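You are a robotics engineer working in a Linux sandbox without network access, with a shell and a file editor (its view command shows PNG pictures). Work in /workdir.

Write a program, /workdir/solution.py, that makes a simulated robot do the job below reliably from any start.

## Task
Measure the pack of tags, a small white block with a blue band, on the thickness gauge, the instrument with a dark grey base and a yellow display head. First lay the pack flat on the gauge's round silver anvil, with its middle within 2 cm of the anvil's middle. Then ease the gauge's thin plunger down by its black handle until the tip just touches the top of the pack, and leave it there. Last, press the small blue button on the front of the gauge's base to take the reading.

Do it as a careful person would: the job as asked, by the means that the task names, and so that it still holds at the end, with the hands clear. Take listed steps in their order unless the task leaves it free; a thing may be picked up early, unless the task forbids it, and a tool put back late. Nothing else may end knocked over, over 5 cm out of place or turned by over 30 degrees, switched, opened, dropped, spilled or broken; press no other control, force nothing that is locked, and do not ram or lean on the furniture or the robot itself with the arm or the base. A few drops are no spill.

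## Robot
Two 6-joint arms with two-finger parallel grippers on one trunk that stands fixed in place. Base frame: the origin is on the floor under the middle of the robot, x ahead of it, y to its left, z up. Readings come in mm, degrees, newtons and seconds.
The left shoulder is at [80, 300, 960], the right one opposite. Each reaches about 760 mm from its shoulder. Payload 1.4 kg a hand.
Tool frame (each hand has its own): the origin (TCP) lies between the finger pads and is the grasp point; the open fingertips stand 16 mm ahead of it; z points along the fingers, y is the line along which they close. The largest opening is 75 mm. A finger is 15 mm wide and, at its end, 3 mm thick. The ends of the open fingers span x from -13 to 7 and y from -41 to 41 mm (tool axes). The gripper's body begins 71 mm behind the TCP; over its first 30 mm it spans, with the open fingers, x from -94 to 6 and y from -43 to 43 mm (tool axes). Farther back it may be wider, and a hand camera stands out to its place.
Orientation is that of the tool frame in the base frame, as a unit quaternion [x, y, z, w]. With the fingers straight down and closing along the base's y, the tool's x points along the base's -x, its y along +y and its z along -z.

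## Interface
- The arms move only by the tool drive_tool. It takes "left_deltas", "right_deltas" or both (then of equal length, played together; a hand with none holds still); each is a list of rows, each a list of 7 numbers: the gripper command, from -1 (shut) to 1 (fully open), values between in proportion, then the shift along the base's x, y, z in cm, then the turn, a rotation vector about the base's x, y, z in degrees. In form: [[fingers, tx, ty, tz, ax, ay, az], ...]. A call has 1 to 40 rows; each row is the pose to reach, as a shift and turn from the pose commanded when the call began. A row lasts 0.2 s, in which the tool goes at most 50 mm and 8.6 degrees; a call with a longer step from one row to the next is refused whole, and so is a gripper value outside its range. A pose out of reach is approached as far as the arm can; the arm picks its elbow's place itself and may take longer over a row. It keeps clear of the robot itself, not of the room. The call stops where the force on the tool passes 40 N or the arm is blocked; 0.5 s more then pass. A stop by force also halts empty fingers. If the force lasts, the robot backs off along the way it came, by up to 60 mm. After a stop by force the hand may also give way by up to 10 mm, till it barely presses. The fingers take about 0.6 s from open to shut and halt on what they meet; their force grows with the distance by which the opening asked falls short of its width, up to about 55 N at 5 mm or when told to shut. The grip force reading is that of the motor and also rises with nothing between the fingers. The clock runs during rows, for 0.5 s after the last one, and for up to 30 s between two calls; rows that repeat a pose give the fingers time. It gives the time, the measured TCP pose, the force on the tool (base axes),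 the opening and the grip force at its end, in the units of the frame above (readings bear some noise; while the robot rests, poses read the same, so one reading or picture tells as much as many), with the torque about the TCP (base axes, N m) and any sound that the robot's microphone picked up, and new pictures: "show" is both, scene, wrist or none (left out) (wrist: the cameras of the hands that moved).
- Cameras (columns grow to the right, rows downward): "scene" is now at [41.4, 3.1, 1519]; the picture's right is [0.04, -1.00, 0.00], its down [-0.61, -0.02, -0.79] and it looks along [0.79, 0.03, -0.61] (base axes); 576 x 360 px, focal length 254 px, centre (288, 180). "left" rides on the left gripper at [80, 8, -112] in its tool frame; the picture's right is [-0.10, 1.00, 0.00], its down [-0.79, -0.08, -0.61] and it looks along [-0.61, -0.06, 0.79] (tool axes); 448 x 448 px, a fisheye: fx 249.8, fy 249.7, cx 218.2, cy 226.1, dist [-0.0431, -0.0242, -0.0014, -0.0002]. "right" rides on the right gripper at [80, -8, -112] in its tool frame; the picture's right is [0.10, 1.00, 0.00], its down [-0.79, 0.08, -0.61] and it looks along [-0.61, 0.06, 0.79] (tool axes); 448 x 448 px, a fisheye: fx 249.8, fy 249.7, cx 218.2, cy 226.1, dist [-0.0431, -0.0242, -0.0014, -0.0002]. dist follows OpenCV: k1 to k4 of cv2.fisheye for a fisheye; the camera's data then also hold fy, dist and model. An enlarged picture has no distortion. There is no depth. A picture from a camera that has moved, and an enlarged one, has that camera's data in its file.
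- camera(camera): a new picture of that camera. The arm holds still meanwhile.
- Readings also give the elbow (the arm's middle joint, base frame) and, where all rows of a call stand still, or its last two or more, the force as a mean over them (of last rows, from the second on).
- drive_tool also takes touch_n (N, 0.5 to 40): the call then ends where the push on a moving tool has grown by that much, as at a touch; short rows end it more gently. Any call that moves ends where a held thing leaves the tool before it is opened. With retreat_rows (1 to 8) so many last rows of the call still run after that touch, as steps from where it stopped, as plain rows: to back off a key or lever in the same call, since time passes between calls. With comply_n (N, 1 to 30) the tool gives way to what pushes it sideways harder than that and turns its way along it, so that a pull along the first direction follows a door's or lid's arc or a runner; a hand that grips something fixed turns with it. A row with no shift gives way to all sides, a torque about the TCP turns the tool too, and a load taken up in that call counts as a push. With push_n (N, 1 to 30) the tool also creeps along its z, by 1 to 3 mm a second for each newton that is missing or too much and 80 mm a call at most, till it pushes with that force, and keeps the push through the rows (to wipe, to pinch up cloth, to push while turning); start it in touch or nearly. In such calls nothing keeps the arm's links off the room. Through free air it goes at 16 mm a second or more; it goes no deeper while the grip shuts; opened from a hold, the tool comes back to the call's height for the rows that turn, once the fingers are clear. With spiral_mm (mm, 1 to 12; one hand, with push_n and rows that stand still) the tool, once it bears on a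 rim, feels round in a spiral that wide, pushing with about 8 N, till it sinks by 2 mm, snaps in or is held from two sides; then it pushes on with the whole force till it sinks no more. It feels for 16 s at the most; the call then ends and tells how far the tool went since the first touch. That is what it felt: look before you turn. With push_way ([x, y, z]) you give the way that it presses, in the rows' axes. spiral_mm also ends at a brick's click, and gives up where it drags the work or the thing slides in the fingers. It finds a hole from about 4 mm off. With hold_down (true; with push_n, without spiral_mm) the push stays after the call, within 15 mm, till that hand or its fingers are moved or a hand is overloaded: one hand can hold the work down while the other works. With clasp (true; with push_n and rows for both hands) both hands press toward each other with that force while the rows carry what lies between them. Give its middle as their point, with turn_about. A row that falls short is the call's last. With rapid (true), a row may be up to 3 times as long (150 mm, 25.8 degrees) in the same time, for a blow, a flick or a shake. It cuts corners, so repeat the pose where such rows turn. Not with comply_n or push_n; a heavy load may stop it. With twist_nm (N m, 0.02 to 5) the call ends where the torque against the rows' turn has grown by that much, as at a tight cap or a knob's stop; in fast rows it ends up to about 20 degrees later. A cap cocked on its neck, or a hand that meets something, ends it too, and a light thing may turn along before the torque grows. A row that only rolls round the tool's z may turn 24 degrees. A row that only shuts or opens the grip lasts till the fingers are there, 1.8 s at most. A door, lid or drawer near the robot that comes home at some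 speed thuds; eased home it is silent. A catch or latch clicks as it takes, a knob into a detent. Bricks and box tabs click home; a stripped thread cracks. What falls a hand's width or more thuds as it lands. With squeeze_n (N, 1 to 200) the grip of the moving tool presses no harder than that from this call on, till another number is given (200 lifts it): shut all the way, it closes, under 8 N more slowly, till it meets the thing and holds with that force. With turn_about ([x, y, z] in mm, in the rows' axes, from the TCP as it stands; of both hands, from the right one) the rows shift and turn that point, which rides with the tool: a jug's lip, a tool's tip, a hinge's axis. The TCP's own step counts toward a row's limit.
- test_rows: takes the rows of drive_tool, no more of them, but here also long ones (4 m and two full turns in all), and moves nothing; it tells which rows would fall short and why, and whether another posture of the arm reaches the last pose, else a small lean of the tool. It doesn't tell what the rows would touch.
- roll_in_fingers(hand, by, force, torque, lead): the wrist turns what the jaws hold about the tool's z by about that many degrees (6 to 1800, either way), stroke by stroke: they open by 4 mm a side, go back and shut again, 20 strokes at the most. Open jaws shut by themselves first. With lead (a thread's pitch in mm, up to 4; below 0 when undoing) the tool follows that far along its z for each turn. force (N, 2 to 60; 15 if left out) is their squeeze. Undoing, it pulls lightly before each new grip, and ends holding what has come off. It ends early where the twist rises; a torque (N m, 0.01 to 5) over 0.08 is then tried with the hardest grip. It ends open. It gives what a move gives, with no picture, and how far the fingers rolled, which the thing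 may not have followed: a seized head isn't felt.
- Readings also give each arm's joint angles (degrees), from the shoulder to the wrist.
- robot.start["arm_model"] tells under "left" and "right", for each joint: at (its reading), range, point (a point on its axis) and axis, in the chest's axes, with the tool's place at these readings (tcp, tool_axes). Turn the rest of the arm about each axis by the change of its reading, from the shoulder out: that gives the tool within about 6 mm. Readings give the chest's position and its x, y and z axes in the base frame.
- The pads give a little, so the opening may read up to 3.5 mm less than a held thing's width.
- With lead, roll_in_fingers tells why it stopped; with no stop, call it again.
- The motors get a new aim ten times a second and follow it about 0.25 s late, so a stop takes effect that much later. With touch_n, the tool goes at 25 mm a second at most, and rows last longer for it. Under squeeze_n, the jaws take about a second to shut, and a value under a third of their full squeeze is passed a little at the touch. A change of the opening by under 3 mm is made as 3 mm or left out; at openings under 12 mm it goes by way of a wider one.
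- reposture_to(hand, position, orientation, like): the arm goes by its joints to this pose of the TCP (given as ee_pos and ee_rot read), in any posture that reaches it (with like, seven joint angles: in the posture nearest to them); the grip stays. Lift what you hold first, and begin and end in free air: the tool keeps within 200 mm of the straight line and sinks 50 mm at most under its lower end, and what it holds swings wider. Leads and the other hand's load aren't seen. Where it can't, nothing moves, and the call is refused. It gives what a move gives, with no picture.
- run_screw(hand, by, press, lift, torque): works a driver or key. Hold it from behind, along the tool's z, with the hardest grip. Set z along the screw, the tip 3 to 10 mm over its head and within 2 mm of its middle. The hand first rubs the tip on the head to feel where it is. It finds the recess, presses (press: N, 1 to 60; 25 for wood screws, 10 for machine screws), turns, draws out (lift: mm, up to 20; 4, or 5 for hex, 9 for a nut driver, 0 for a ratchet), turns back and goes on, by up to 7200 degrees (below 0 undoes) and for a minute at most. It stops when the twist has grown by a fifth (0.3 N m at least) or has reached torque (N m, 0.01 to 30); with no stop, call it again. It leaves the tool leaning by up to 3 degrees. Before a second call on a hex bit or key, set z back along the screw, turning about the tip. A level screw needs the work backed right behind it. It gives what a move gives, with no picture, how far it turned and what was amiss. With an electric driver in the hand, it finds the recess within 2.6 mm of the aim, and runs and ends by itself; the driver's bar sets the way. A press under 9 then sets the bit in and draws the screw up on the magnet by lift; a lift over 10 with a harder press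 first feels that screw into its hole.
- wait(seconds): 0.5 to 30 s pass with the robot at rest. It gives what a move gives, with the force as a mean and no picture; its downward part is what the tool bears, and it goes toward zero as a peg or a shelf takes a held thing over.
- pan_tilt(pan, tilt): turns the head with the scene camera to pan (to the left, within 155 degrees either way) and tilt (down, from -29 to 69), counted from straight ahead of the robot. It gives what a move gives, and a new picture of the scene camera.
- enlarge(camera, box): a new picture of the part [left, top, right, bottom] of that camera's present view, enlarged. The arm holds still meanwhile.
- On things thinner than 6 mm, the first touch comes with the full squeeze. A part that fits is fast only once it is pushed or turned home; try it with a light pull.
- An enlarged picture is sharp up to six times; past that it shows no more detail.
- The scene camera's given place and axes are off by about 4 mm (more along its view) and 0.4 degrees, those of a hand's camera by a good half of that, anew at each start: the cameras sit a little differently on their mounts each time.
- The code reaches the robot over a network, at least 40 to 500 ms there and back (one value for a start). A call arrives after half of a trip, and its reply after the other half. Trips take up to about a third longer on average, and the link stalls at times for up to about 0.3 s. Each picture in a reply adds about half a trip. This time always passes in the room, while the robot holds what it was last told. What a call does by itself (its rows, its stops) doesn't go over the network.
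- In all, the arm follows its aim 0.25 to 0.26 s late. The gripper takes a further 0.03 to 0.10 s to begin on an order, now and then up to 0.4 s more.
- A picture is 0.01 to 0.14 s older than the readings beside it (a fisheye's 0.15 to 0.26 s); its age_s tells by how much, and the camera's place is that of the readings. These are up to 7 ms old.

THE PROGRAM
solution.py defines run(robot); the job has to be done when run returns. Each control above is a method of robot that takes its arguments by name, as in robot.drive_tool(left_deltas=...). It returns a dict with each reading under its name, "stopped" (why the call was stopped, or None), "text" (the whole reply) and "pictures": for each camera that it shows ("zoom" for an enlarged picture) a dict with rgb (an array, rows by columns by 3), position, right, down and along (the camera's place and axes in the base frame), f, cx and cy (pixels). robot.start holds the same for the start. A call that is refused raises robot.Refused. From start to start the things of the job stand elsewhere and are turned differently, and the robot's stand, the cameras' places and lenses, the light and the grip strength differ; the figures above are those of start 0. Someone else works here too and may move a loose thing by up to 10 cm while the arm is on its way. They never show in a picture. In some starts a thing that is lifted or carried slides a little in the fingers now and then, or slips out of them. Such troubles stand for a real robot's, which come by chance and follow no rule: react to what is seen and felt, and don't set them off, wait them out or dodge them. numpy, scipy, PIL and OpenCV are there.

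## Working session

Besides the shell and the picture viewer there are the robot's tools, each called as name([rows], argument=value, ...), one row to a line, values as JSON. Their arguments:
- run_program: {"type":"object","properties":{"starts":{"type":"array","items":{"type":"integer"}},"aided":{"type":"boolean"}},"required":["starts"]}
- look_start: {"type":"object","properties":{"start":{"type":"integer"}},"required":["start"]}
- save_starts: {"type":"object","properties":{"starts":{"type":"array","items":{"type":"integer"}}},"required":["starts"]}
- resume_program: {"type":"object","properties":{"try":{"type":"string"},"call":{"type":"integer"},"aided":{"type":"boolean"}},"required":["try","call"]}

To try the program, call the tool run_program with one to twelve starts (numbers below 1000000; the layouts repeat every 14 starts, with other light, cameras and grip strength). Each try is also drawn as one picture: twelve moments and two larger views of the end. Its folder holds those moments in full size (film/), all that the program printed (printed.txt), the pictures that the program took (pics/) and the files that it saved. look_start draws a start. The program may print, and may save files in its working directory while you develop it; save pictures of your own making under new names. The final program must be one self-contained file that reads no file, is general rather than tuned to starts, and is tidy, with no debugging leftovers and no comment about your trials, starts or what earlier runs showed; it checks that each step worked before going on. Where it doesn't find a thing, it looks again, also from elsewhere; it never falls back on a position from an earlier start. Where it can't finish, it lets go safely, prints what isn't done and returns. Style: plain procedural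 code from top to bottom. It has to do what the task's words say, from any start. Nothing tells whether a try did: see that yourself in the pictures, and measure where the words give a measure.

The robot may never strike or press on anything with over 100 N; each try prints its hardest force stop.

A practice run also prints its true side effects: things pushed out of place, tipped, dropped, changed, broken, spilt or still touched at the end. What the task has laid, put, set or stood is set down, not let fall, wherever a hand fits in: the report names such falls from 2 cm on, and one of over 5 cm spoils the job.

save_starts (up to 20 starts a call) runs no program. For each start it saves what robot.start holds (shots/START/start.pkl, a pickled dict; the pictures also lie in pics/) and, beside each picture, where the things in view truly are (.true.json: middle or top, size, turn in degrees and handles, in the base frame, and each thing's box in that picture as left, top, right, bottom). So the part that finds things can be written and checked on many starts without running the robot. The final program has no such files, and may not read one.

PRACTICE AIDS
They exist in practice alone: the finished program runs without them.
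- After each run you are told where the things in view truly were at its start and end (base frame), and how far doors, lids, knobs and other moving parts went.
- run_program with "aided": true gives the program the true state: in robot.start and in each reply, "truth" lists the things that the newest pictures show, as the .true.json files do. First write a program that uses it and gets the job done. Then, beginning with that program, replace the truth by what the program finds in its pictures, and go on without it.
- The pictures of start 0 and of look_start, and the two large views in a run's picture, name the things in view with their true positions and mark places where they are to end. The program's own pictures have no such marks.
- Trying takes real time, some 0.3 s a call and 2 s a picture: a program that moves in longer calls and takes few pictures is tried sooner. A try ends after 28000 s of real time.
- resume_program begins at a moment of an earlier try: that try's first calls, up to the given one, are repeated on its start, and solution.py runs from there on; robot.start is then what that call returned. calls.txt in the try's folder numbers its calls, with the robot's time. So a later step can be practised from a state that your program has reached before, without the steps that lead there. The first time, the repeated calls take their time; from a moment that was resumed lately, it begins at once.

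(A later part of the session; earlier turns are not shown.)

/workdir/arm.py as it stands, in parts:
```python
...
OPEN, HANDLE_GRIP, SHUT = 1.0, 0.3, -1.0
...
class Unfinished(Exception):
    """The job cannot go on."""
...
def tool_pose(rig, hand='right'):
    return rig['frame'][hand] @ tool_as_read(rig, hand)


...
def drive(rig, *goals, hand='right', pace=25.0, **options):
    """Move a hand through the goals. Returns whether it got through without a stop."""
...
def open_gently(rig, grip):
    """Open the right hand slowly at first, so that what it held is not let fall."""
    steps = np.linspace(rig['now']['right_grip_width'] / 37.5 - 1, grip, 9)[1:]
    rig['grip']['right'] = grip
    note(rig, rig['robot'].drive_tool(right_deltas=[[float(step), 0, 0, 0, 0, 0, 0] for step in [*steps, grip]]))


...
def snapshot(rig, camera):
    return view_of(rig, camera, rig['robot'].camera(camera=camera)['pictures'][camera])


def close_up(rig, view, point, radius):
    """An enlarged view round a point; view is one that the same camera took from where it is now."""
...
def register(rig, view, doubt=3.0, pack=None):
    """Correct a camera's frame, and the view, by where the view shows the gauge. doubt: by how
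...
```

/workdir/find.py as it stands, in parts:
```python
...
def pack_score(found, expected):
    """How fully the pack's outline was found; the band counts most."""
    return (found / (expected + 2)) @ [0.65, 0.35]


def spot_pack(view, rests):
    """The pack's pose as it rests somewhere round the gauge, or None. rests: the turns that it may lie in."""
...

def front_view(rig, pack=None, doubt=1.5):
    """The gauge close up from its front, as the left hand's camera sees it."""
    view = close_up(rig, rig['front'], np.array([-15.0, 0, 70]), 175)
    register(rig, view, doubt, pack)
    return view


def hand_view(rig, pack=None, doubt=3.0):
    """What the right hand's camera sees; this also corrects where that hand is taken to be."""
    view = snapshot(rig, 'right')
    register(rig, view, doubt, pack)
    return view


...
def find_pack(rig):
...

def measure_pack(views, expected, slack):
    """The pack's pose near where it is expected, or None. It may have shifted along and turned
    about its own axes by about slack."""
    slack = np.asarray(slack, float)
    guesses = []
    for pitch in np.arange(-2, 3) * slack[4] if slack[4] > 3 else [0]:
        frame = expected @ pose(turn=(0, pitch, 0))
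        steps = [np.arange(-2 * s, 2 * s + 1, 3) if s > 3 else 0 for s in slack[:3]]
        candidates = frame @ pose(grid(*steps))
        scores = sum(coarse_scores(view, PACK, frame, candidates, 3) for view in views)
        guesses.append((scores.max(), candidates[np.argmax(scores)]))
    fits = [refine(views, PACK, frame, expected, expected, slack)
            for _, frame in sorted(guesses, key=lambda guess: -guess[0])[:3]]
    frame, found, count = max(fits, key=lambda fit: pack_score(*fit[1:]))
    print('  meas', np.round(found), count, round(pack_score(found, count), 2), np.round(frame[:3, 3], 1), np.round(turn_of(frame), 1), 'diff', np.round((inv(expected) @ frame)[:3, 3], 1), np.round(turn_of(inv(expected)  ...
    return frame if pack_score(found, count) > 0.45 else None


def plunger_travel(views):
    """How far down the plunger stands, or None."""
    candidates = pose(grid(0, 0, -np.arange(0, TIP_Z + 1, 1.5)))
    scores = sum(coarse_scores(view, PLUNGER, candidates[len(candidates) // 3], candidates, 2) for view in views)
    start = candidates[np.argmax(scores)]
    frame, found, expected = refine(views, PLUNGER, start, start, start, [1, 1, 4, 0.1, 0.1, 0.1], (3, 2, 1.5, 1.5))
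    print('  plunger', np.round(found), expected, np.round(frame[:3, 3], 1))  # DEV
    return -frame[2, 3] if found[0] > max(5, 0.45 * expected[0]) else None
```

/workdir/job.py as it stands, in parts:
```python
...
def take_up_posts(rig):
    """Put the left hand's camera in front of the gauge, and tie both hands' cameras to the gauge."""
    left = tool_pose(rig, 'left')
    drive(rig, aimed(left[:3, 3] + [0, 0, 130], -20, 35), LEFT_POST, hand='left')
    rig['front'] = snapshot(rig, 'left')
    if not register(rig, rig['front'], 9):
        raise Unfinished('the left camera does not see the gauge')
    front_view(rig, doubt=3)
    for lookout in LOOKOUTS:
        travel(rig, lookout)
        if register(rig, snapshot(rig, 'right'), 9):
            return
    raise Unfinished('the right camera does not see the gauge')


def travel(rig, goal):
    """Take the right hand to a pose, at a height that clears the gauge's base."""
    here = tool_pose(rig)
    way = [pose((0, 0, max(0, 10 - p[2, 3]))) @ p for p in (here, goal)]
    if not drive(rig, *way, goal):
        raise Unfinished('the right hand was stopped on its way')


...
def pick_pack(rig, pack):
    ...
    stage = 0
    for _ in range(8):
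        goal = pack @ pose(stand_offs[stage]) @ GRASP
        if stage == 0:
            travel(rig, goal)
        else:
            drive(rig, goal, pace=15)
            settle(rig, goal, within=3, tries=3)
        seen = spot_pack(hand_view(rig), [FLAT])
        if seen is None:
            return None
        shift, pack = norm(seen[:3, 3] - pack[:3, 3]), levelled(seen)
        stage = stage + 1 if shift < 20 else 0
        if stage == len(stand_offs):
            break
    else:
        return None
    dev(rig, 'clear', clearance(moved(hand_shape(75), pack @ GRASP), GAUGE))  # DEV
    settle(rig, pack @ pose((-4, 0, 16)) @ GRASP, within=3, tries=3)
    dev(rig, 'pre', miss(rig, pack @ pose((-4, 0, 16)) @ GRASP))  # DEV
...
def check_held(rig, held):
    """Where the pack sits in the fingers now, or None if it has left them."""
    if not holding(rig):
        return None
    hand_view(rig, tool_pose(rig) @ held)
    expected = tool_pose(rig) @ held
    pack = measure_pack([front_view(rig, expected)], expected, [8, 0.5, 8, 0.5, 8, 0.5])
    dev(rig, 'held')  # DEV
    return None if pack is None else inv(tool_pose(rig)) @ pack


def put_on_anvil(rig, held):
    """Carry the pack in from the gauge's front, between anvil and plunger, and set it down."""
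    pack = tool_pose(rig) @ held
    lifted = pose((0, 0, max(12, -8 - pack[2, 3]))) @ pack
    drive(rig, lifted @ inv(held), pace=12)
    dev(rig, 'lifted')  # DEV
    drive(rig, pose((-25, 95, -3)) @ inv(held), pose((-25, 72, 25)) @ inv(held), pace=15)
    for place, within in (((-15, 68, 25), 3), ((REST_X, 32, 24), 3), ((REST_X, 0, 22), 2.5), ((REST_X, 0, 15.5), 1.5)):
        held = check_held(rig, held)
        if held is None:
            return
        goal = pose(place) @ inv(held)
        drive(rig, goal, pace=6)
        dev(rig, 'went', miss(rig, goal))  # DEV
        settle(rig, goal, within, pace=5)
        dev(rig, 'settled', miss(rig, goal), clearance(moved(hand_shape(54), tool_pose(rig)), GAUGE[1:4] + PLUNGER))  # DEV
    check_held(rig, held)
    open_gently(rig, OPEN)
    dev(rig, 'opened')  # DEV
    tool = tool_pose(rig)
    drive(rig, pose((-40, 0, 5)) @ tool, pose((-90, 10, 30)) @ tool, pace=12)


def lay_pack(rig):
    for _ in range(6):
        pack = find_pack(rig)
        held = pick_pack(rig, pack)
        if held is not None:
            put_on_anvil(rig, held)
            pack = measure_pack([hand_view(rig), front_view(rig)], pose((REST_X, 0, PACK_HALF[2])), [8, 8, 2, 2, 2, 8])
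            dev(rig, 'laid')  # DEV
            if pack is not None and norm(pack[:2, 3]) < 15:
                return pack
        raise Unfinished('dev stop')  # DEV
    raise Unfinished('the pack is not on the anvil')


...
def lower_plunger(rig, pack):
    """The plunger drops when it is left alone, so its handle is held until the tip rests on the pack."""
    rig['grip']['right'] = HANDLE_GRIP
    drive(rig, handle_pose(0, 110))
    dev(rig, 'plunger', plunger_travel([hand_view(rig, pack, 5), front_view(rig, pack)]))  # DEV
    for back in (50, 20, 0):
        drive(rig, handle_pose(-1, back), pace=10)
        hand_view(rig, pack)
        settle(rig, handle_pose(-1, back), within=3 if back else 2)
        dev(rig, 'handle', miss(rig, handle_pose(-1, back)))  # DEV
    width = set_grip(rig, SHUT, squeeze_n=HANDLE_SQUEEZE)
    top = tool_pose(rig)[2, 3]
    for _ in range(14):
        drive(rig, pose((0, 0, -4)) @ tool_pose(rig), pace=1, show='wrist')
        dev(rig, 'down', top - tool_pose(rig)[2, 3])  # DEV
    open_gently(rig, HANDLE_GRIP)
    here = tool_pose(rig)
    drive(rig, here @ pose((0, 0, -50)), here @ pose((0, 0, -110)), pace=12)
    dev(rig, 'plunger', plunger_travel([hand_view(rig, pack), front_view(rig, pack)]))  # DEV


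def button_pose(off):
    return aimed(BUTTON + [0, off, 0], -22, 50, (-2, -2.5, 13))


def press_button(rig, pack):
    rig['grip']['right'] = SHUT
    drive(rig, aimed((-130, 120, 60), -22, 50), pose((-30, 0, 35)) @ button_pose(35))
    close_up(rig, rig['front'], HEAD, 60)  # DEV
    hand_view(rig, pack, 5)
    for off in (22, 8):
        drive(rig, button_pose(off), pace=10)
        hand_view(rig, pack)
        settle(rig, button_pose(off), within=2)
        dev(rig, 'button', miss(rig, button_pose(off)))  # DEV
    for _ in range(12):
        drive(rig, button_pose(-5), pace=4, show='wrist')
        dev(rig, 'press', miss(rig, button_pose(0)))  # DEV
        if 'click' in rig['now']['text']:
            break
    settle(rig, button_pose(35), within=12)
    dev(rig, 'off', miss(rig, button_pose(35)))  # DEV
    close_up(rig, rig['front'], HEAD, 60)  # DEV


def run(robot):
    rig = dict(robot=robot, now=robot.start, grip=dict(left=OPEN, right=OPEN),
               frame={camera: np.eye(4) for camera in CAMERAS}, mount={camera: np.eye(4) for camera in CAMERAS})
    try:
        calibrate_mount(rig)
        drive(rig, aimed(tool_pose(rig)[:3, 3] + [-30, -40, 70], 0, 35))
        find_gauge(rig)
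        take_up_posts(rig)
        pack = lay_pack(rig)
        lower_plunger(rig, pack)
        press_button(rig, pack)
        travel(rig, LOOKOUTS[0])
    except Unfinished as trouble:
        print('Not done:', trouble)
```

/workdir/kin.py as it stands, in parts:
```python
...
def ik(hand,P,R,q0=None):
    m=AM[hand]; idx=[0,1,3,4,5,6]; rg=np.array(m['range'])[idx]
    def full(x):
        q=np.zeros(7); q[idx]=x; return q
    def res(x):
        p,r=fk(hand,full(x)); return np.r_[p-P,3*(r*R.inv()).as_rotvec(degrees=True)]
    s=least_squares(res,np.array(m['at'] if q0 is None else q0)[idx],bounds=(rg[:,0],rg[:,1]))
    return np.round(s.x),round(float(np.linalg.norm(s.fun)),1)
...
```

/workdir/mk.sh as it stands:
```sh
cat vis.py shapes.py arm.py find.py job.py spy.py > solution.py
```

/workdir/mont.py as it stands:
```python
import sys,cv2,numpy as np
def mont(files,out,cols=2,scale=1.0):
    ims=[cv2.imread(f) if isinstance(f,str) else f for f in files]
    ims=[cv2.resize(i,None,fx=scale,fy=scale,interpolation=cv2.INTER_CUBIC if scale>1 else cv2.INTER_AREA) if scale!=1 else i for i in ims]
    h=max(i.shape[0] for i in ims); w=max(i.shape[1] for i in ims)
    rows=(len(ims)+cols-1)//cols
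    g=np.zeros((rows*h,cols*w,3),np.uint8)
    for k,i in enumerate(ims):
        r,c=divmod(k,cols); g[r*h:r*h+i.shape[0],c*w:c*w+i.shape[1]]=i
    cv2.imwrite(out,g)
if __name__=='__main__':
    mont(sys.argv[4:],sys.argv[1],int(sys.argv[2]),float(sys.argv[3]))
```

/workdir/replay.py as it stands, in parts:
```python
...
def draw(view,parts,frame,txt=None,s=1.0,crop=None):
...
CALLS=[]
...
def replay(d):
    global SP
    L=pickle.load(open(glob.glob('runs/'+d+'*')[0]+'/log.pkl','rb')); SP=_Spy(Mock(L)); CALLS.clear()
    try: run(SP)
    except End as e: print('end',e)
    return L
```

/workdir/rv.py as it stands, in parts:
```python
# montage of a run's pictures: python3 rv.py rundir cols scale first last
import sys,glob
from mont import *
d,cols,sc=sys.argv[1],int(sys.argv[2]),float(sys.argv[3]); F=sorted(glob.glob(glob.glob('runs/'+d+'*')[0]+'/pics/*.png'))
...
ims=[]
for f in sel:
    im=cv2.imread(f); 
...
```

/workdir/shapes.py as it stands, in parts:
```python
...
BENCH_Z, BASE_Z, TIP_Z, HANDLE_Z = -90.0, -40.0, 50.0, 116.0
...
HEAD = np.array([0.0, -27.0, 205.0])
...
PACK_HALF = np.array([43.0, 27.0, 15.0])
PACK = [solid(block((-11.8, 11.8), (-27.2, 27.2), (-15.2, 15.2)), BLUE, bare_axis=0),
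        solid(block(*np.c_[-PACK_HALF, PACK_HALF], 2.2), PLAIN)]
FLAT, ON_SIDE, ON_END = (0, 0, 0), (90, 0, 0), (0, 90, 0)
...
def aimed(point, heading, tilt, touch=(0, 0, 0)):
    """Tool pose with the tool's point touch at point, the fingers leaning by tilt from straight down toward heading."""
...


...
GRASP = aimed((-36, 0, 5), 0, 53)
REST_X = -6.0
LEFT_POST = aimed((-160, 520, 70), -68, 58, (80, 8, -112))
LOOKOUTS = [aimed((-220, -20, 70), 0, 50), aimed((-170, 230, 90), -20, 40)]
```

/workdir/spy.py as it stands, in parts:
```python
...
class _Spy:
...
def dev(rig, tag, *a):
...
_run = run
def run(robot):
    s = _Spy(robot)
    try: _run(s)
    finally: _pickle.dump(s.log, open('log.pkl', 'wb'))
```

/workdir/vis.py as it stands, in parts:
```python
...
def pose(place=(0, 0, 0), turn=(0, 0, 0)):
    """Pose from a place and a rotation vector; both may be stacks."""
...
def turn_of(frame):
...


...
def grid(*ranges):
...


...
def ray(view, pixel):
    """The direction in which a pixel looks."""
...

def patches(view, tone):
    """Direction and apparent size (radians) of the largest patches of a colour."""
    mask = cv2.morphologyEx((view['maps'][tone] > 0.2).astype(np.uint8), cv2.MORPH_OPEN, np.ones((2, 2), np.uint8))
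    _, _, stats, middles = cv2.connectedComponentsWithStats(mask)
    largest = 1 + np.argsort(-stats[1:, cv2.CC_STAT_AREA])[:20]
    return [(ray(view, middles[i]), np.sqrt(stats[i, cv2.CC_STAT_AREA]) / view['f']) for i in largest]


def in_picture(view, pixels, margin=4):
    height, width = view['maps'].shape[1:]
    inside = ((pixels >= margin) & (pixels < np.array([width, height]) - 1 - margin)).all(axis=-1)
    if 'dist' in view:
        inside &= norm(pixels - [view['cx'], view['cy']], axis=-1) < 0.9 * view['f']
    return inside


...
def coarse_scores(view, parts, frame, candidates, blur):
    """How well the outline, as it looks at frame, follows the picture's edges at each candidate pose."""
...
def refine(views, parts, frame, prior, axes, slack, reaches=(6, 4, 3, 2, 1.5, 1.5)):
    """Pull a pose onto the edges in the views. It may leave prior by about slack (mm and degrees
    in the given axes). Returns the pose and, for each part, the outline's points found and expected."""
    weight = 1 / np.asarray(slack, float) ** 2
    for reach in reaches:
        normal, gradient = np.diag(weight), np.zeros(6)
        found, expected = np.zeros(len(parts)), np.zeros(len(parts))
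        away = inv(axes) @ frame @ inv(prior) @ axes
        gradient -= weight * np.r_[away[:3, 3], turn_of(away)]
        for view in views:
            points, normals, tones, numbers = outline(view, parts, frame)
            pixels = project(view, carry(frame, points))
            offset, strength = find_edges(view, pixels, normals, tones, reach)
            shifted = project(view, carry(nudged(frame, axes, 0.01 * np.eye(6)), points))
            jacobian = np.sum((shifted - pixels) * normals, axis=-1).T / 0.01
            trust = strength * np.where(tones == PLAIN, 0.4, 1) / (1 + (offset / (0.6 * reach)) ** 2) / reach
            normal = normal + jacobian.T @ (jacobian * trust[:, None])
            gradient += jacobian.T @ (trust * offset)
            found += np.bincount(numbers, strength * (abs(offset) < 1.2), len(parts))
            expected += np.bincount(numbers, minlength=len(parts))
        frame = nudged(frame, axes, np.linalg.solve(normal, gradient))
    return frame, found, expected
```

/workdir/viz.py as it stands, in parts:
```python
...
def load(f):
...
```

View /workdir/m.png

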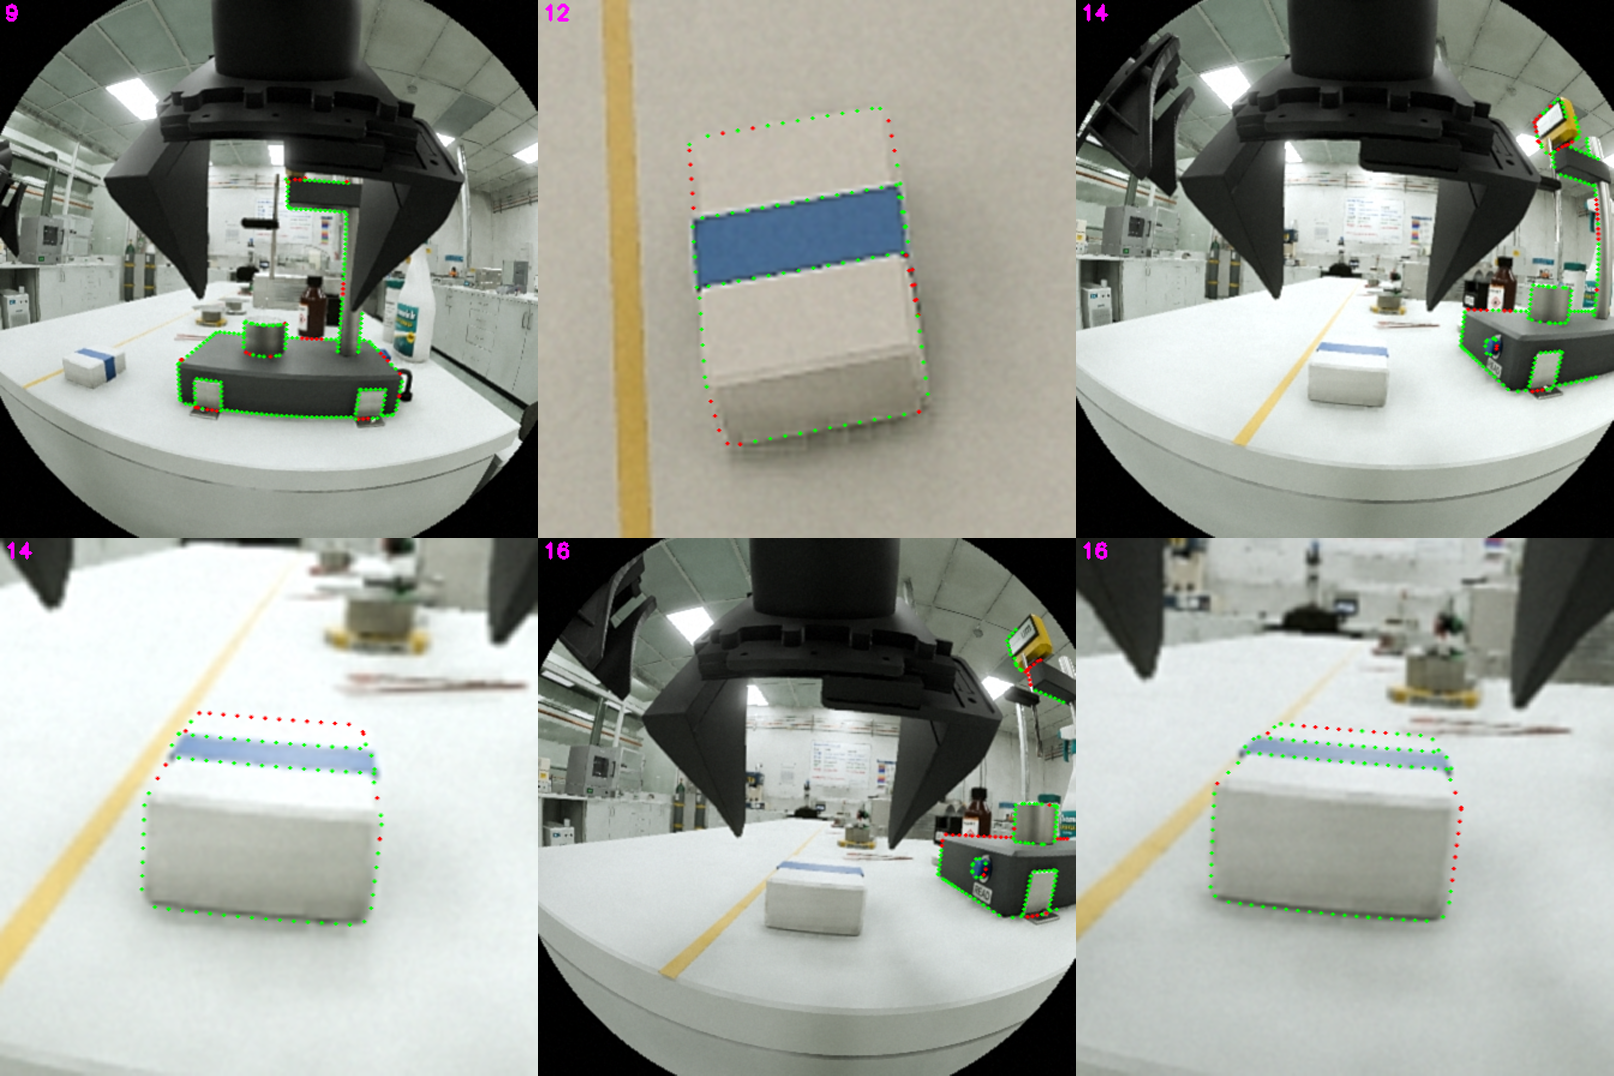

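```bash
cd /workdir; python3 - <<'E'
s=open('vis.py').read()
a=s.index('def patches'); b=s.index('def in_picture')
s=s[:a]+'''def patches(view, tone):
    """Direction and apparent size (radians) of the largest patches of a colour, strong or pale."""
    out = []
    for level in (0.22, 0.1):
        mask = cv2.morphologyEx((view['maps'][tone] > level).astype(np.uint8), cv2.MORPH_OPEN, np.ones((2, 2), np.uint8))
        _, _, stats, middles = cv2.connectedComponentsWithStats(mask)
        for i in 1 + np.argsort(-stats[1:, cv2.CC_STAT_AREA])[:15]:
            direction, size = ray(view, middles[i]), np.sqrt(stats[i, cv2.CC_STAT_AREA]) / view['f']
            if all(norm(direction - other) > 0.15 * size or size > 1.5 * known for other, known in out):
                out.append((direction, size))
    return out


'''+s[b:]
s=s.replace("found += np.bincount(numbers, strength * (abs(offset) < 1.2), len(parts))","found += np.bincount(numbers, np.minimum(2 * strength, 1) * (abs(offset) < 1.2), len(parts))")
open('vis.py','w').write(s)
s=open('job.py').read()
s=s.replace('''        seen = spot_pack(hand_view(rig), [FLAT])
        if seen is None:
            return None
''','''        view = hand_view(rig)
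        seen = spot_pack(view, [FLAT])
        seen = measure_pack([close_up(rig, view, (pack if seen is None else seen)[:3, 3], 75)],
                            pack if seen is None else seen, [6, 4, 2, 0.7, 0.7, 6])
        if seen is None:
            return None
''')
s=s.replace("pose((-25, 95, -3))","pose((-25, 100, 5))")
open('job.py','w').write(s)
s=open('shapes.py').read()
s=s.replace("aimed((-170, 230, 90), -20, 40)","aimed((-200, 170, 70), -15, 45)")
open('shapes.py','w').write(s)
E
sh mk.sh; cat > /tmp/k.py <<'E'
import sys,json; sys.path.insert(0,'/workdir')
exec(open('vis.py').read()); exec(open('shapes.py').read())
from kin import *
def IK(hand,T,q0=None): return ik(hand,T[:3,3],Rot.from_matrix(T[:3,:3]),q0)
for n in range(14):
    tr={t['name']:t for t in (lambda j: j if isinstance(j,list) else j.get('things',j))(json.load(open(f'shots/{n}/pics/000_scene.true.json')))}
    p=np.array(tr['blank tag pack']['centre']); a=np.array(tr['thickness gauge anvil']['top'])
    print(n,a[:2],p[:2],(p-a)[:2],[IK('right',pose(p+100*np.array([np.cos(t),np.sin(t),0]))@GRASP)[1] for t in np.radians([0,30,60,90])])
E
python3 /tmp/k.py
```

```text
0 [ 670. -225.] [550. -43.] [-120.  182.] [0.0, 0.0, 0.0, 0.0]
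1 [ 620. -175.] [597. -28.] [-23. 147.] [0.0, 0.0, 0.0, 0.0]
2 [ 670. -175.] [610. -18.] [-60. 157.] [0.0, 9.1, 5.5, 0.0]
3 [ 620. -275.] [ 526. -131.] [-94. 144.] [0.0, 0.0, 0.0, 0.0]
4 [ 620. -225.] [490. -21.] [-130.  204.] [0.0, 0.0, 0.0, 0.0]
5 [ 620. -225.] [504. -35.] [-116.  190.] [0.0, 0.0, 0.0, 0.0]
6 [ 620. -175.] [561.  42.] [-59. 217.] [0.0, 9.4, 10.2, 0.0]
7 [ 620. -175.] [580.  -4.] [-40. 171.] [0.0, 0.0, 0.0, 0.0]
8 [ 620. -225.] [548. -17.] [-72. 208.] [0.0, 0.0, 0.0, 0.0]
9 [ 620. -225.] [535. -55.] [-85. 170.] [0.0, 0.0, 0.0, 0.0]
10 [ 620. -225.] [569. -73.] [-51. 152.] [0.0, 0.0, 0.0, 0.0]
11 [ 620. -225.] [542. -67.] [-78. 158.] [0.0, 0.0, 0.0, 0.0]
12 [ 620. -175.] [584. -10.] [-36. 165.] [0.0, 0.0, 0.0, 0.0]
13 [ 620. -275.] [564. -55.] [-56. 220.] [0.0, 0.0, 0.0, 0.0]
```

run_program(starts=[6], aided=true)

```text
start 6: the program ran to its end; ended at 165 s after 114 calls; force stops 0; side effects: none; picture: runs/009_start6/film.png
truly, at the start (base frame, mm): blank tag pack middle [561.0, 42.0, 875.0], turned -180.0 degrees; thickness gauge anvil top [620.0, -175.0, 950.0], turned 90.0 degrees; thickness gauge plunger middle [620.0, -166.0, 1066.0], slid to 0.1 (shut 0.0, open 50.0); thickness gauge read button middle [580.0, -83.0, 891.0], slid to -0.0 (shut 0.0, open 3.0); tool unit top drawer middle [700.0, 139.0, 728.0], slid to 0.0 (shut 0.0, open 408.0); chip tray middle [770.0, -363.0, 864.0], turned 175.0 degrees; spray bottle middle [771.0, -433.0, 995.0], turned 180.0 degrees; wafer carrier middle [790.0, -173.0, 867.0], turned 170.0 degrees
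truly, at the end (base frame, mm): blank tag pack middle [612.0, -174.0, 965.0], turned -177.0 degrees; thickness gauge anvil top [620.0, -175.0, 950.0], turned 90.0 degrees; thickness gauge plunger middle [620.0, -166.0, 1046.0], slid to 20.0 (shut 0.0, open 50.0); thickness gauge read button middle [580.0, -83.0, 891.0], slid to -0.0 (shut 0.0, open 3.0); tool unit top drawer middle [700.0, 139.0, 728.0], slid to 0.0 (shut 0.0, open 408.0); wafer carrier middle [790.0, -173.0, 867.0], turned 170.0 degrees; wafer tweezers middle [820.0, -37.0, 864.0], turned 110.0 degrees; chip tray middle [770.0, -363.0, 864.0], turned 175.0 degrees; spray bottle middle [771.0, -433.0, 995.0], turned 180.0 degrees
truly, parts that move: thickness gauge plunger slides from 0 (shut) to 50 (open) mm: 0.1 at the start, 0.1 to 20 on the way, 20 at the end; thickness gauge read button slides from 0 (shut) to 3 (open) mm: -0 at the start, -0 to 2.1 on the way, -0 at the end; tool unit top drawer slides from 0 (shut) to 408 (open) mm: 0 at the start, 0 to 0 on the way, 0 at the end; tool unit third drawer slides from 0 (shut) to 408 (open) mm: 0 at the start, 0 to 0 on the way, 0 at the end; second spray bottle trigger turns from 0 (shut) to 20 (open) degrees: -0 at the start, -0 to -0 on the way, -0 at the end
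 handle [1.4 2.2 0.7] 0.4 F [-4.4 -0.9 -0. ] w 48.1   | pack [-7.  0. 15.] -179.0 0 pl 0.1 bt -0.0
  reg right 118 146 [ 0.6  0.2 -0.5] [-0.1 -0.3  0. ]
#69 handle [-0.3  0.1  0. ] 0.3 F [-0.6  0.5  0.8] w 48.1   | pack [-7.  0. 15.] -179.0 0 pl 0.1 bt -0.0
#71 down 0.3 F [0.1 0.1 2.7] w 11.8   | pack [-7.  0. 15.] -179.0 0 pl 0.4 bt -0.0
#72 down 4.6 F [2.2 1.1 1.9] w 11.8   | pack [-7.  0. 15.] -179.0 0 pl 5.1 bt -0.0
#73 down 9.1 F [3.1 1.9 2.7] w 11.8   | pack [-7.  0. 15.] -179.0 0 pl 9.4 bt -0.0
#74 down 13.1 F [0.  0.6 2.3] w 11.8   | pack [-7.  0. 15.] -179.0 0 pl 13.4 bt -0.0
#75 down 17.5 F [2.1 0.  2.9] w 11.8   | pack [-7.  0. 15.] -179.0 0 pl 17.8 bt -0.0
#76 down 19.9 F [0.4 1.1 2.5] w 11.8   | pack [-7.  0. 15.] -179.0 0 pl 20.0 bt -0.0
#77 down 20.2 F [-0.4 -0.7  3.5] w 11.8   | pack [-7.  0. 15.] -179.0 0 pl 20.0 bt -0.0
#78 down 20.4 F [-1.5 -0.6  4.4] w 11.9   | pack [-7.  0. 15.] -179.0 0 pl 20.0 bt -0.0
#79 down 20.4 F [2.7 0.9 4.6] w 12.3   | pack [-7.  0. 15.] -179.0 0 pl 20.0 bt -0.0
#80 down 20.4 F [4.4 1.5 4.9] w 12.3   | pack [-7.  0. 15.] -179.0 0 pl 20.0 bt -0.0
#81 down 20.7 F [0.3 0.9 5.1] w 12.5   | pack [-7.  0. 15.] -179.0 0 pl 20.0 bt -0.0
#82 down 20.7 F [1.1 0.7 5.4] w 12.8   | pack [-7.  0. 15.] -179.0 0 pl 20.0 bt -0.0
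#83 down 20.8 F [ 1.5 -1.   5.6] w 13.1   | pack [-7.  0. 15.] -179.0 0 pl 20.0 bt -0.0
#84 down 21.1 F [2.3 1.1 6.1] w 13.5   | pack [-7.  0. 15.] -179.0 0 pl 20.0 bt -0.0
  reg right 191 226 [-2.1 -4.1  3.1] [-0.4  0.1  0.1]
  reg left 278 354 [-0.1 -0.4  0.2] [-0. -0.  0.]
  plunger [39. 73.] [ 40. 100.] [ -0.1  -0.2 -20.1]
#88 plunger 20.1 F [ 3.3  1.2 -1.4] w 48.4   | pack [-8.  1. 15.] -177.0 0 pl 20.0 bt -0.0
  reg right 163 202 [  0.4   5.6 -10.4] [-0.2 -0.4  0.3]
  reg right 163 218 [-0.1 -1.4 -0.5] [ 0.3 -0.2  0.1]
#99 button [-1.  -0.9 -2. ] 0.4 F [ 2.3  1.6 -1.1] w 0.0   | pack [-8.  1. 15.] -177.0 0 pl 20.0 bt -0.0
  reg right 169 228 [ 0.2 -0.3  0.1] [-0.2  0.1 -0.1]
#107 button [-0.1 -0.7 -2. ] 0.5 F [-0.4  0.4  0.8] w 0.0   | pack [-8.  1. 15.] -177.0 0 pl 20.0 bt -0.0
#108 press [-0.  -3.1  9. ] 0.7 F [1.  3.9 0.1] w 0.0   | pack [-8.  1. 15.] -177.0 0 pl 20.0 bt -0.0
#109 press [-0.2 -1.2  8.6] 1.5 F [ 3.7  5.6 -1.7] w 0.0   | pack [-8.  1. 15.] -177.0 0 pl 20.0 bt 1.3
#110 press [1.5 0.2 5.5] 1.5 F [ 3.8  5.  -3.2] w 0.0  ['heard: click'] | pack [-8.  1. 15.] -177.0 0 pl 20.0 bt 2.1
#112 off [-1.   2.9 -2.9] 1.0 F [-7.  -5.8 -1.5] w 0.0   | pack [-8.  1. 15.] -177.0 0 pl 20.0 bt -0.0
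```

```bash
cd /workdir; grep -v "reg " runs/009_start6/printed.txt | head -36 | cut -c1-190; python3 rv.py 009 6 0.6 -6: R
```

```text
  gauge 265 303.0 [ 629.2 -176.8  939.9] [-0.3 -0.   0.1]
  pack scene [30. 36.] [37. 45.] 0.77 (array([-60.2, 218.6, -75.1]), array([  -0. ,    0.2, -179.4]))
  pack right [25. 27.] [26. 41.] 0.8 (array([-62.4, 218.7, -74.5]), array([ 0. , -0.1,  0.4]))
  meas [55. 69.] [ 59. 100.] 0.82 [-55.7 220.1 -76.1] [ 0.5 -0.7  1.1] diff [ 6.7  1.3 -1.6] [ 0.4 -0.5  0.8]
  pack right [21. 30.] [24. 39.] 0.77 (array([-20.8, 166.6, -75. ]), array([  0. ,   0.3, 174.1]))
  meas [56. 79.] [84. 93.] 0.71 [-23.6 168.8 -74.4] [  0.2   0.8 176.5] diff [ 3.  -2.   0.6] [ 0.3 -0.1  2.4]
  pack right [26. 28.] [26. 41.] 0.83 (array([-21. , 169.3, -74.8]), array([   0.1,    0.1, -178.7]))
  meas [56. 65.] [ 59. 100.] 0.82 [-16.7 169.3 -75.6] [  -0.    -0.  -179.1] diff [-4.3  0.1 -0.8] [ 0.1 -0.1 -0.4]
  pack right [32. 46.] [32. 51.] 0.91 (array([-20.1, 169.5, -75.3]), array([-0.1, -0.1,  0.6]))
  meas [52. 52.] [54. 94.] 0.79 [-17.  170.2 -75.6] [-0.   0.4  0.9] diff [ 3.   0.7 -0.3] [0.  0.4 0.3]
#27 clear 24.6 F [0.8 0.2 0.9] w 75.0   | pack [-18. 168. -75.] -179.0 0 pl 0.1 bt -0.0
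#28 pre [ 1.1  1.  -2.6] 0.5 F [-0.   0.4  1.7] w 75.0   | pack [-18. 168. -75.] -179.0 0 pl 0.1 bt -0.0
#34 at [1.6 1.  2.3] 0.6 F [-0.3 -0.6 -1.7] w 75.0   | pack [-18. 168. -75.] -179.0 0 pl 0.1 bt -0.0
#35 shut [1.3 0.8 1. ] 0.6 F [ 2.5  1.5 -0.3] w 54.0   | pack [-18. 167. -75.] -178.0 0 pl 0.1 bt -0.0
#36 lifted  F [ 0.8  1.  -3. ] w 54.0   | pack [-22. 165. -26.] -178.0 3 pl 0.1 bt -0.0
  meas [29. 26.] [30. 41.] 0.8 [-18.3  78.   36.4] [ 0.9  1.1 -0.1] diff [-0.4 -0.   0.4] [ 0.1  2.4 -0. ]
#39 held  F [ 5.6  3.6 -0.8] w 54.0   | pack [-18.  79.  37.] -179.0 1 pl 0.1 bt -0.0
#40 went [1.2 1.3 1.3] 1.1 F [5.2 3.3 0.4] w 54.0   | pack [-17.  67.  24.] -179.0 1 pl 0.1 bt -0.0
#40 settled [1.2 1.3 1.3] 1.1 20.9 F [5.2 3.3 0.4] w 54.0   | pack [-17.  67.  24.] -179.0 1 pl 0.1 bt -0.0
  meas [29. 38.] [33. 43.] 0.83 [-16.9  66.6  23.6] [-0.5 -1.   0.3] diff [-0.9 -0.   0.2] [-0.2 -2.  -0. ]
#42 held  F [5.2 3.3 0.3] w 54.0   | pack [-17.  67.  24.] -179.0 1 pl 0.1 bt -0.0
#43 went [0.2 0.7 0.3] 0.8 F [ 5.2  2.9 -1.6] w 54.0   | pack [-6. 31. 26.] -179.0 1 pl 0.1 bt -0.0
#43 settled [0.2 0.7 0.3] 0.8 9.6 F [ 5.2  2.9 -1.6] w 54.0   | pack [-6. 31. 26.] -179.0 1 pl 0.1 bt -0.0
  meas [23. 27.] [30. 39.] 0.7 [-5.5 30.8 24.4] [ 0.8  2.5 -0.2] diff [ 0.3 -0.  -1.3] [0.2 2.9 0.1]
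#45 held  F [ 5.2  2.9 -1.6] w 54.0   | pack [-6. 31. 26.] -179.0 1 pl 0.1 bt -0.0
#46 went [ 1.2 -1.   2.3] 1.0 F [ 4.7  3.3 -0.7] w 54.0   | pack [-7.  1. 22.] -179.0 2 pl 0.1 bt -0.0
#47 settled [ 0.  -0.3 -0.1] 0.2 13.9 F [ 5.2  2.6 -0.6] w 54.0   | pack [-6.  0. 25.] -179.0 3 pl 0.1 bt -0.0
  meas [26. 28.] [28. 37.] 0.81 [-6.3 -0.4 24.6] [ 0.1 -3.   0.2] diff [-0.1 -0.   1.1] [-0.  -2.8  0. ]
#49 held  F [ 5.2  2.6 -0.6] w 54.0   | pack [-6.  0. 25.] -179.0 3 pl 0.1 bt -0.0
#50 went [  1.    1.  -11.5] 1.9 F [-4.1 -0.5 -1.9] w 54.0   | pack [-7.  0. 29.] -179.0 2 pl 0.1 bt -0.0
#51 settled [1.2 0.6 0.5] 0.5 9.2 F [-5.7 -1.1 -2.2] w 54.0   | pack [-7.  0. 15.] -179.0 0 pl 0.1 bt -0.0
  meas [28. 27.] [29. 38.] 0.82 [-6.6 -0.8 14.5] [-0.5  2.7  0.5] diff [ 0.7 -0.  -0.7] [-0.1  2.5  0. ]
#53 held  F [-5.7 -1.1 -2.2] w 54.0   | pack [-7.  0. 15.] -179.0 0 pl 0.1 bt -0.0
#54 opened  F [-2.2  0.3 -0.9] w 75.0   | pack [-7.  0. 15.] -179.0 0 pl 0.1 bt -0.0
  meas [48. 71.] [55. 83.] 0.84 [-6.7 -0.9 15.1] [-0.1 -0.1  0.7] diff [-0.7 -0.9  0.1] [-0.1 -0.1  0.7]
#57 laid  F [3.5 0.4 0.4] w 75.0   | pack [-7.  0. 15.] -179.0 0 pl 0.1 bt -0.0
60
```

View /workdir/m.png

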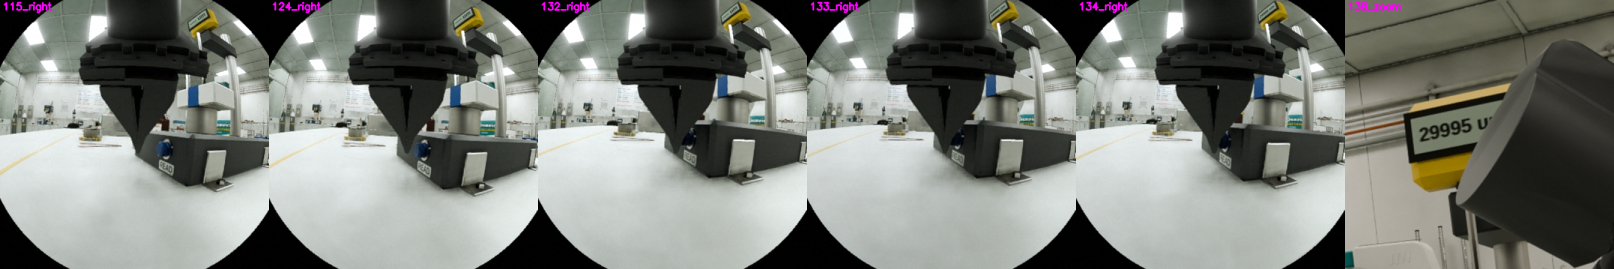

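```bash
cd /workdir; cat > t3.py <<'E'
exec(open('replay.py').read())
import io,contextlib
with contextlib.redirect_stdout(io.StringIO()): replay('009')
ims=[]
for n,i,a,r in CALLS:
    if n=='measure_pack' and i>36:
        ims.append(draw(a[0][0],PACK,r,str(i),crop=75))
mont(ims[:6],'m.png',3,1.1)
E
python3 t3.py
```

```text
(no output)
```

View /workdir/m.png

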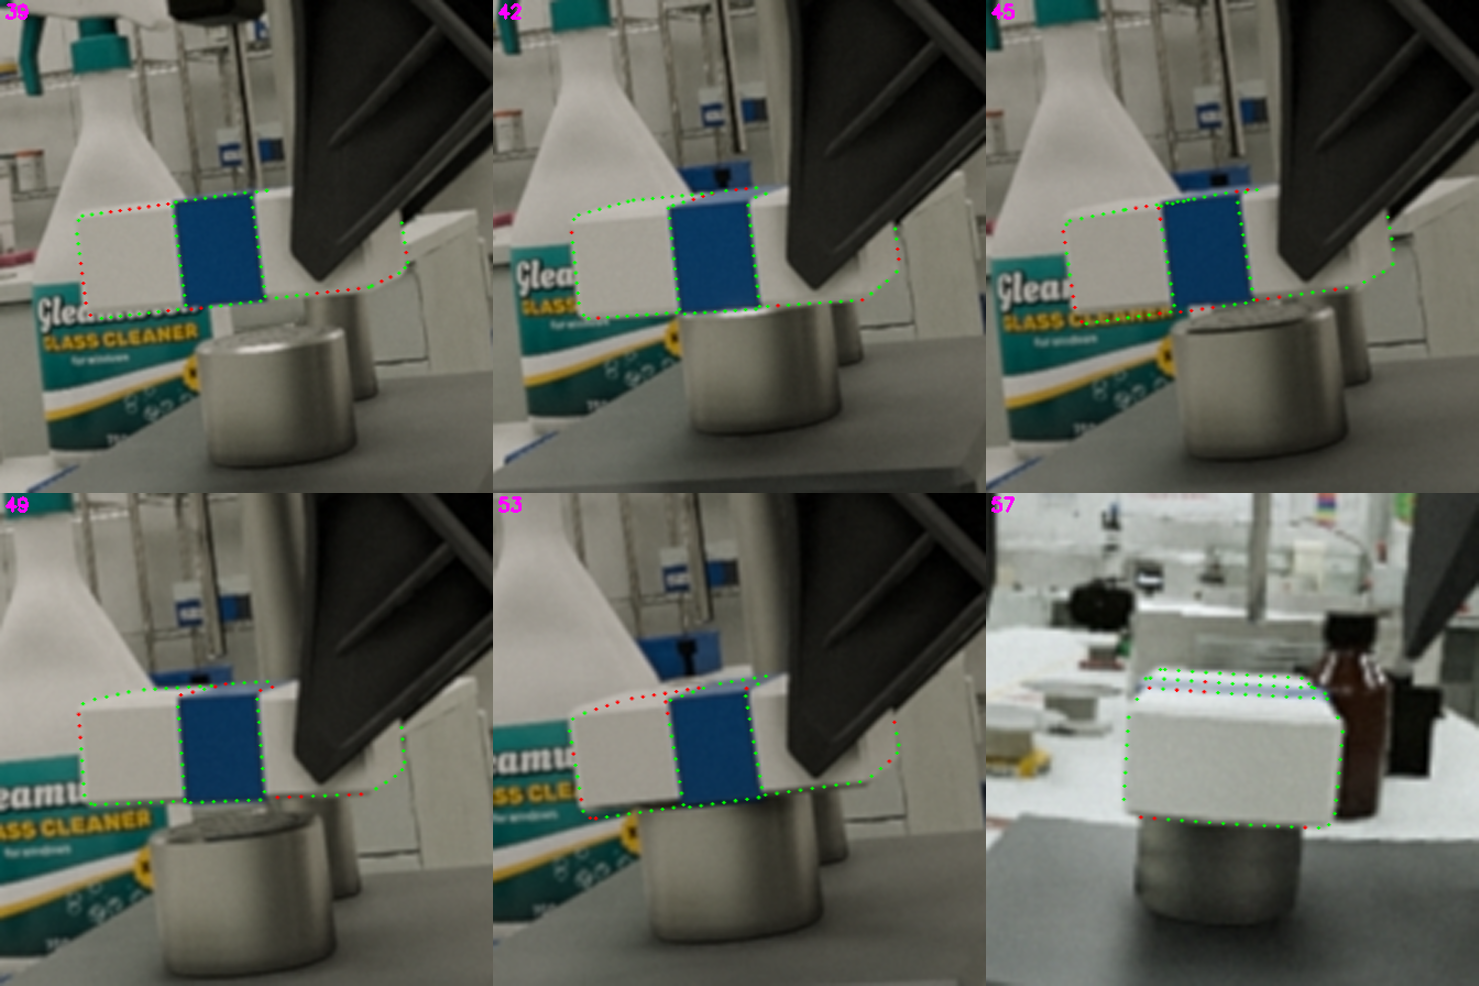

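```bash
cd /workdir; python3 - <<'E'
s=open('find.py').read()
a=s.index('def front_view'); b=s.index('def hand_view')
s=s[:a]+'''def front_view(rig, point, radius=95):
    """A close view from the gauge's front, by the left hand's camera."""
    return close_up(rig, rig['front'], np.asarray(point, float), radius)


'''+s[b:]
a=s.index('def measure_pack'); b=s.index('def plunger_travel')
s=s[:a]+'''def measure_pack(views, expected, slack):
    """The pack's pose near where it is expected, or None. It may have shifted along and turned
    about its own axes by about slack."""
    x, y, z, _, pitches, yaws = [np.arange(-2 * s, 2 * s + 1, 2 if k < 3 else 4) if s > 2 else 0 for k, s in enumerate(slack)]
    guesses = []
    for turn in grid(0, pitches, yaws):
        frame = expected @ pose(turn=turn)
        candidates = frame @ pose(grid(x, y, z))
        scores = sum(coarse_scores(view, PACK, frame, candidates, 3) for view in views)
        guesses.append((scores.max(), candidates[np.argmax(scores)]))
    fits = [refine(views, PACK, frame, expected, expected, slack)
            for _, frame in sorted(guesses, key=lambda guess: -guess[0])[:4]]
    frame, found, count = max(fits, key=lambda fit: pack_score(*fit[1:]))
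    print('  meas', np.round(found), count, round(pack_score(found, count), 2), np.round(frame[:3, 3], 1), np.round(turn_of(frame), 1), 'diff', np.round((inv(expected) @ frame)[:3, 3], 1), np.round(turn_of(inv(expected) @ frame), 1))  # DEV
    return frame if pack_score(found, count) > 0.45 else None


'''+s[b:]
open('find.py','w').write(s)
s=open('job.py').read()
s=s.replace("    front_view(rig, doubt=3)\n","    register(rig, front_view(rig, (-15, 0, 70), 175))\n    rig['front'] = snapshot(rig, 'left')\n")
s=s.replace("measure_pack([front_view(rig, expected)], expected, [8, 0.5, 8, 0.5, 8, 0.5])","measure_pack([front_view(rig, expected[:3, 3])], expected, [10, 0.5, 10, 0.5, 12, 0.5])")
s=s.replace("[hand_view(rig), front_view(rig)], pose((REST_X","[hand_view(rig), front_view(rig, (0, 0, 15))], pose((REST_X")
s=s.replace("front_view(rig, pack)]","front_view(rig, (0, 10, 100))]")
s=s.replace("        raise Unfinished('dev stop')  # DEV\n","        open_gently(rig, OPEN)\n")
s=s.replace('''    for _ in range(14):
        drive(rig, pose((0, 0, -4)) @ tool_pose(rig), pace=1, show='wrist')
        dev(rig, 'down', top - tool_pose(rig)[2, 3])  # DEV
''','''    gap = TIP_Z - 2 * PACK_HALF[2]
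    for _ in range(20):
        before = tool_pose(rig)
        drive(rig, pose((0, 0, -3)) @ before, pace=1)
        height = tool_pose(rig)[2, 3]
        dev(rig, 'down', top - height)  # DEV
        if top - height > gap - 4 and before[2, 3] - height < 0.6:
            break
''')
s=s.replace("drive(rig, button_pose(-5), pace=4, show='wrist')","drive(rig, button_pose(-5), pace=4)")
s=s.replace("    close_up(rig, rig['front'], HEAD, 60)  # DEV\n","")
s=s.replace("        travel(rig, LOOKOUTS[0])\n","        travel(rig, LOOKOUTS[0])\n        close_up(rig, rig['front'], HEAD, 60)  # DEV\n")
s=s.replace("    for _ in range(6):\n        pack = find_pack(rig)","    for _ in range(3):\n        pack = find_pack(rig)")
open('job.py','w').write(s)
s=open('spy.py').read()
s=s.replace('''    s = _Spy(robot)
    try: _run(s)
    finally: _pickle''','''    import contextlib
    s = _Spy(robot)
    try:
        with open('dev.txt', 'w') as f, contextlib.redirect_stdout(f): _run(s)
    finally: print(*[l for l in open('dev.txt') if l.startswith('Not')]); _pickle''')
open('spy.py','w').write(s)
E
sh mk.sh
```

```text
(no output)
```

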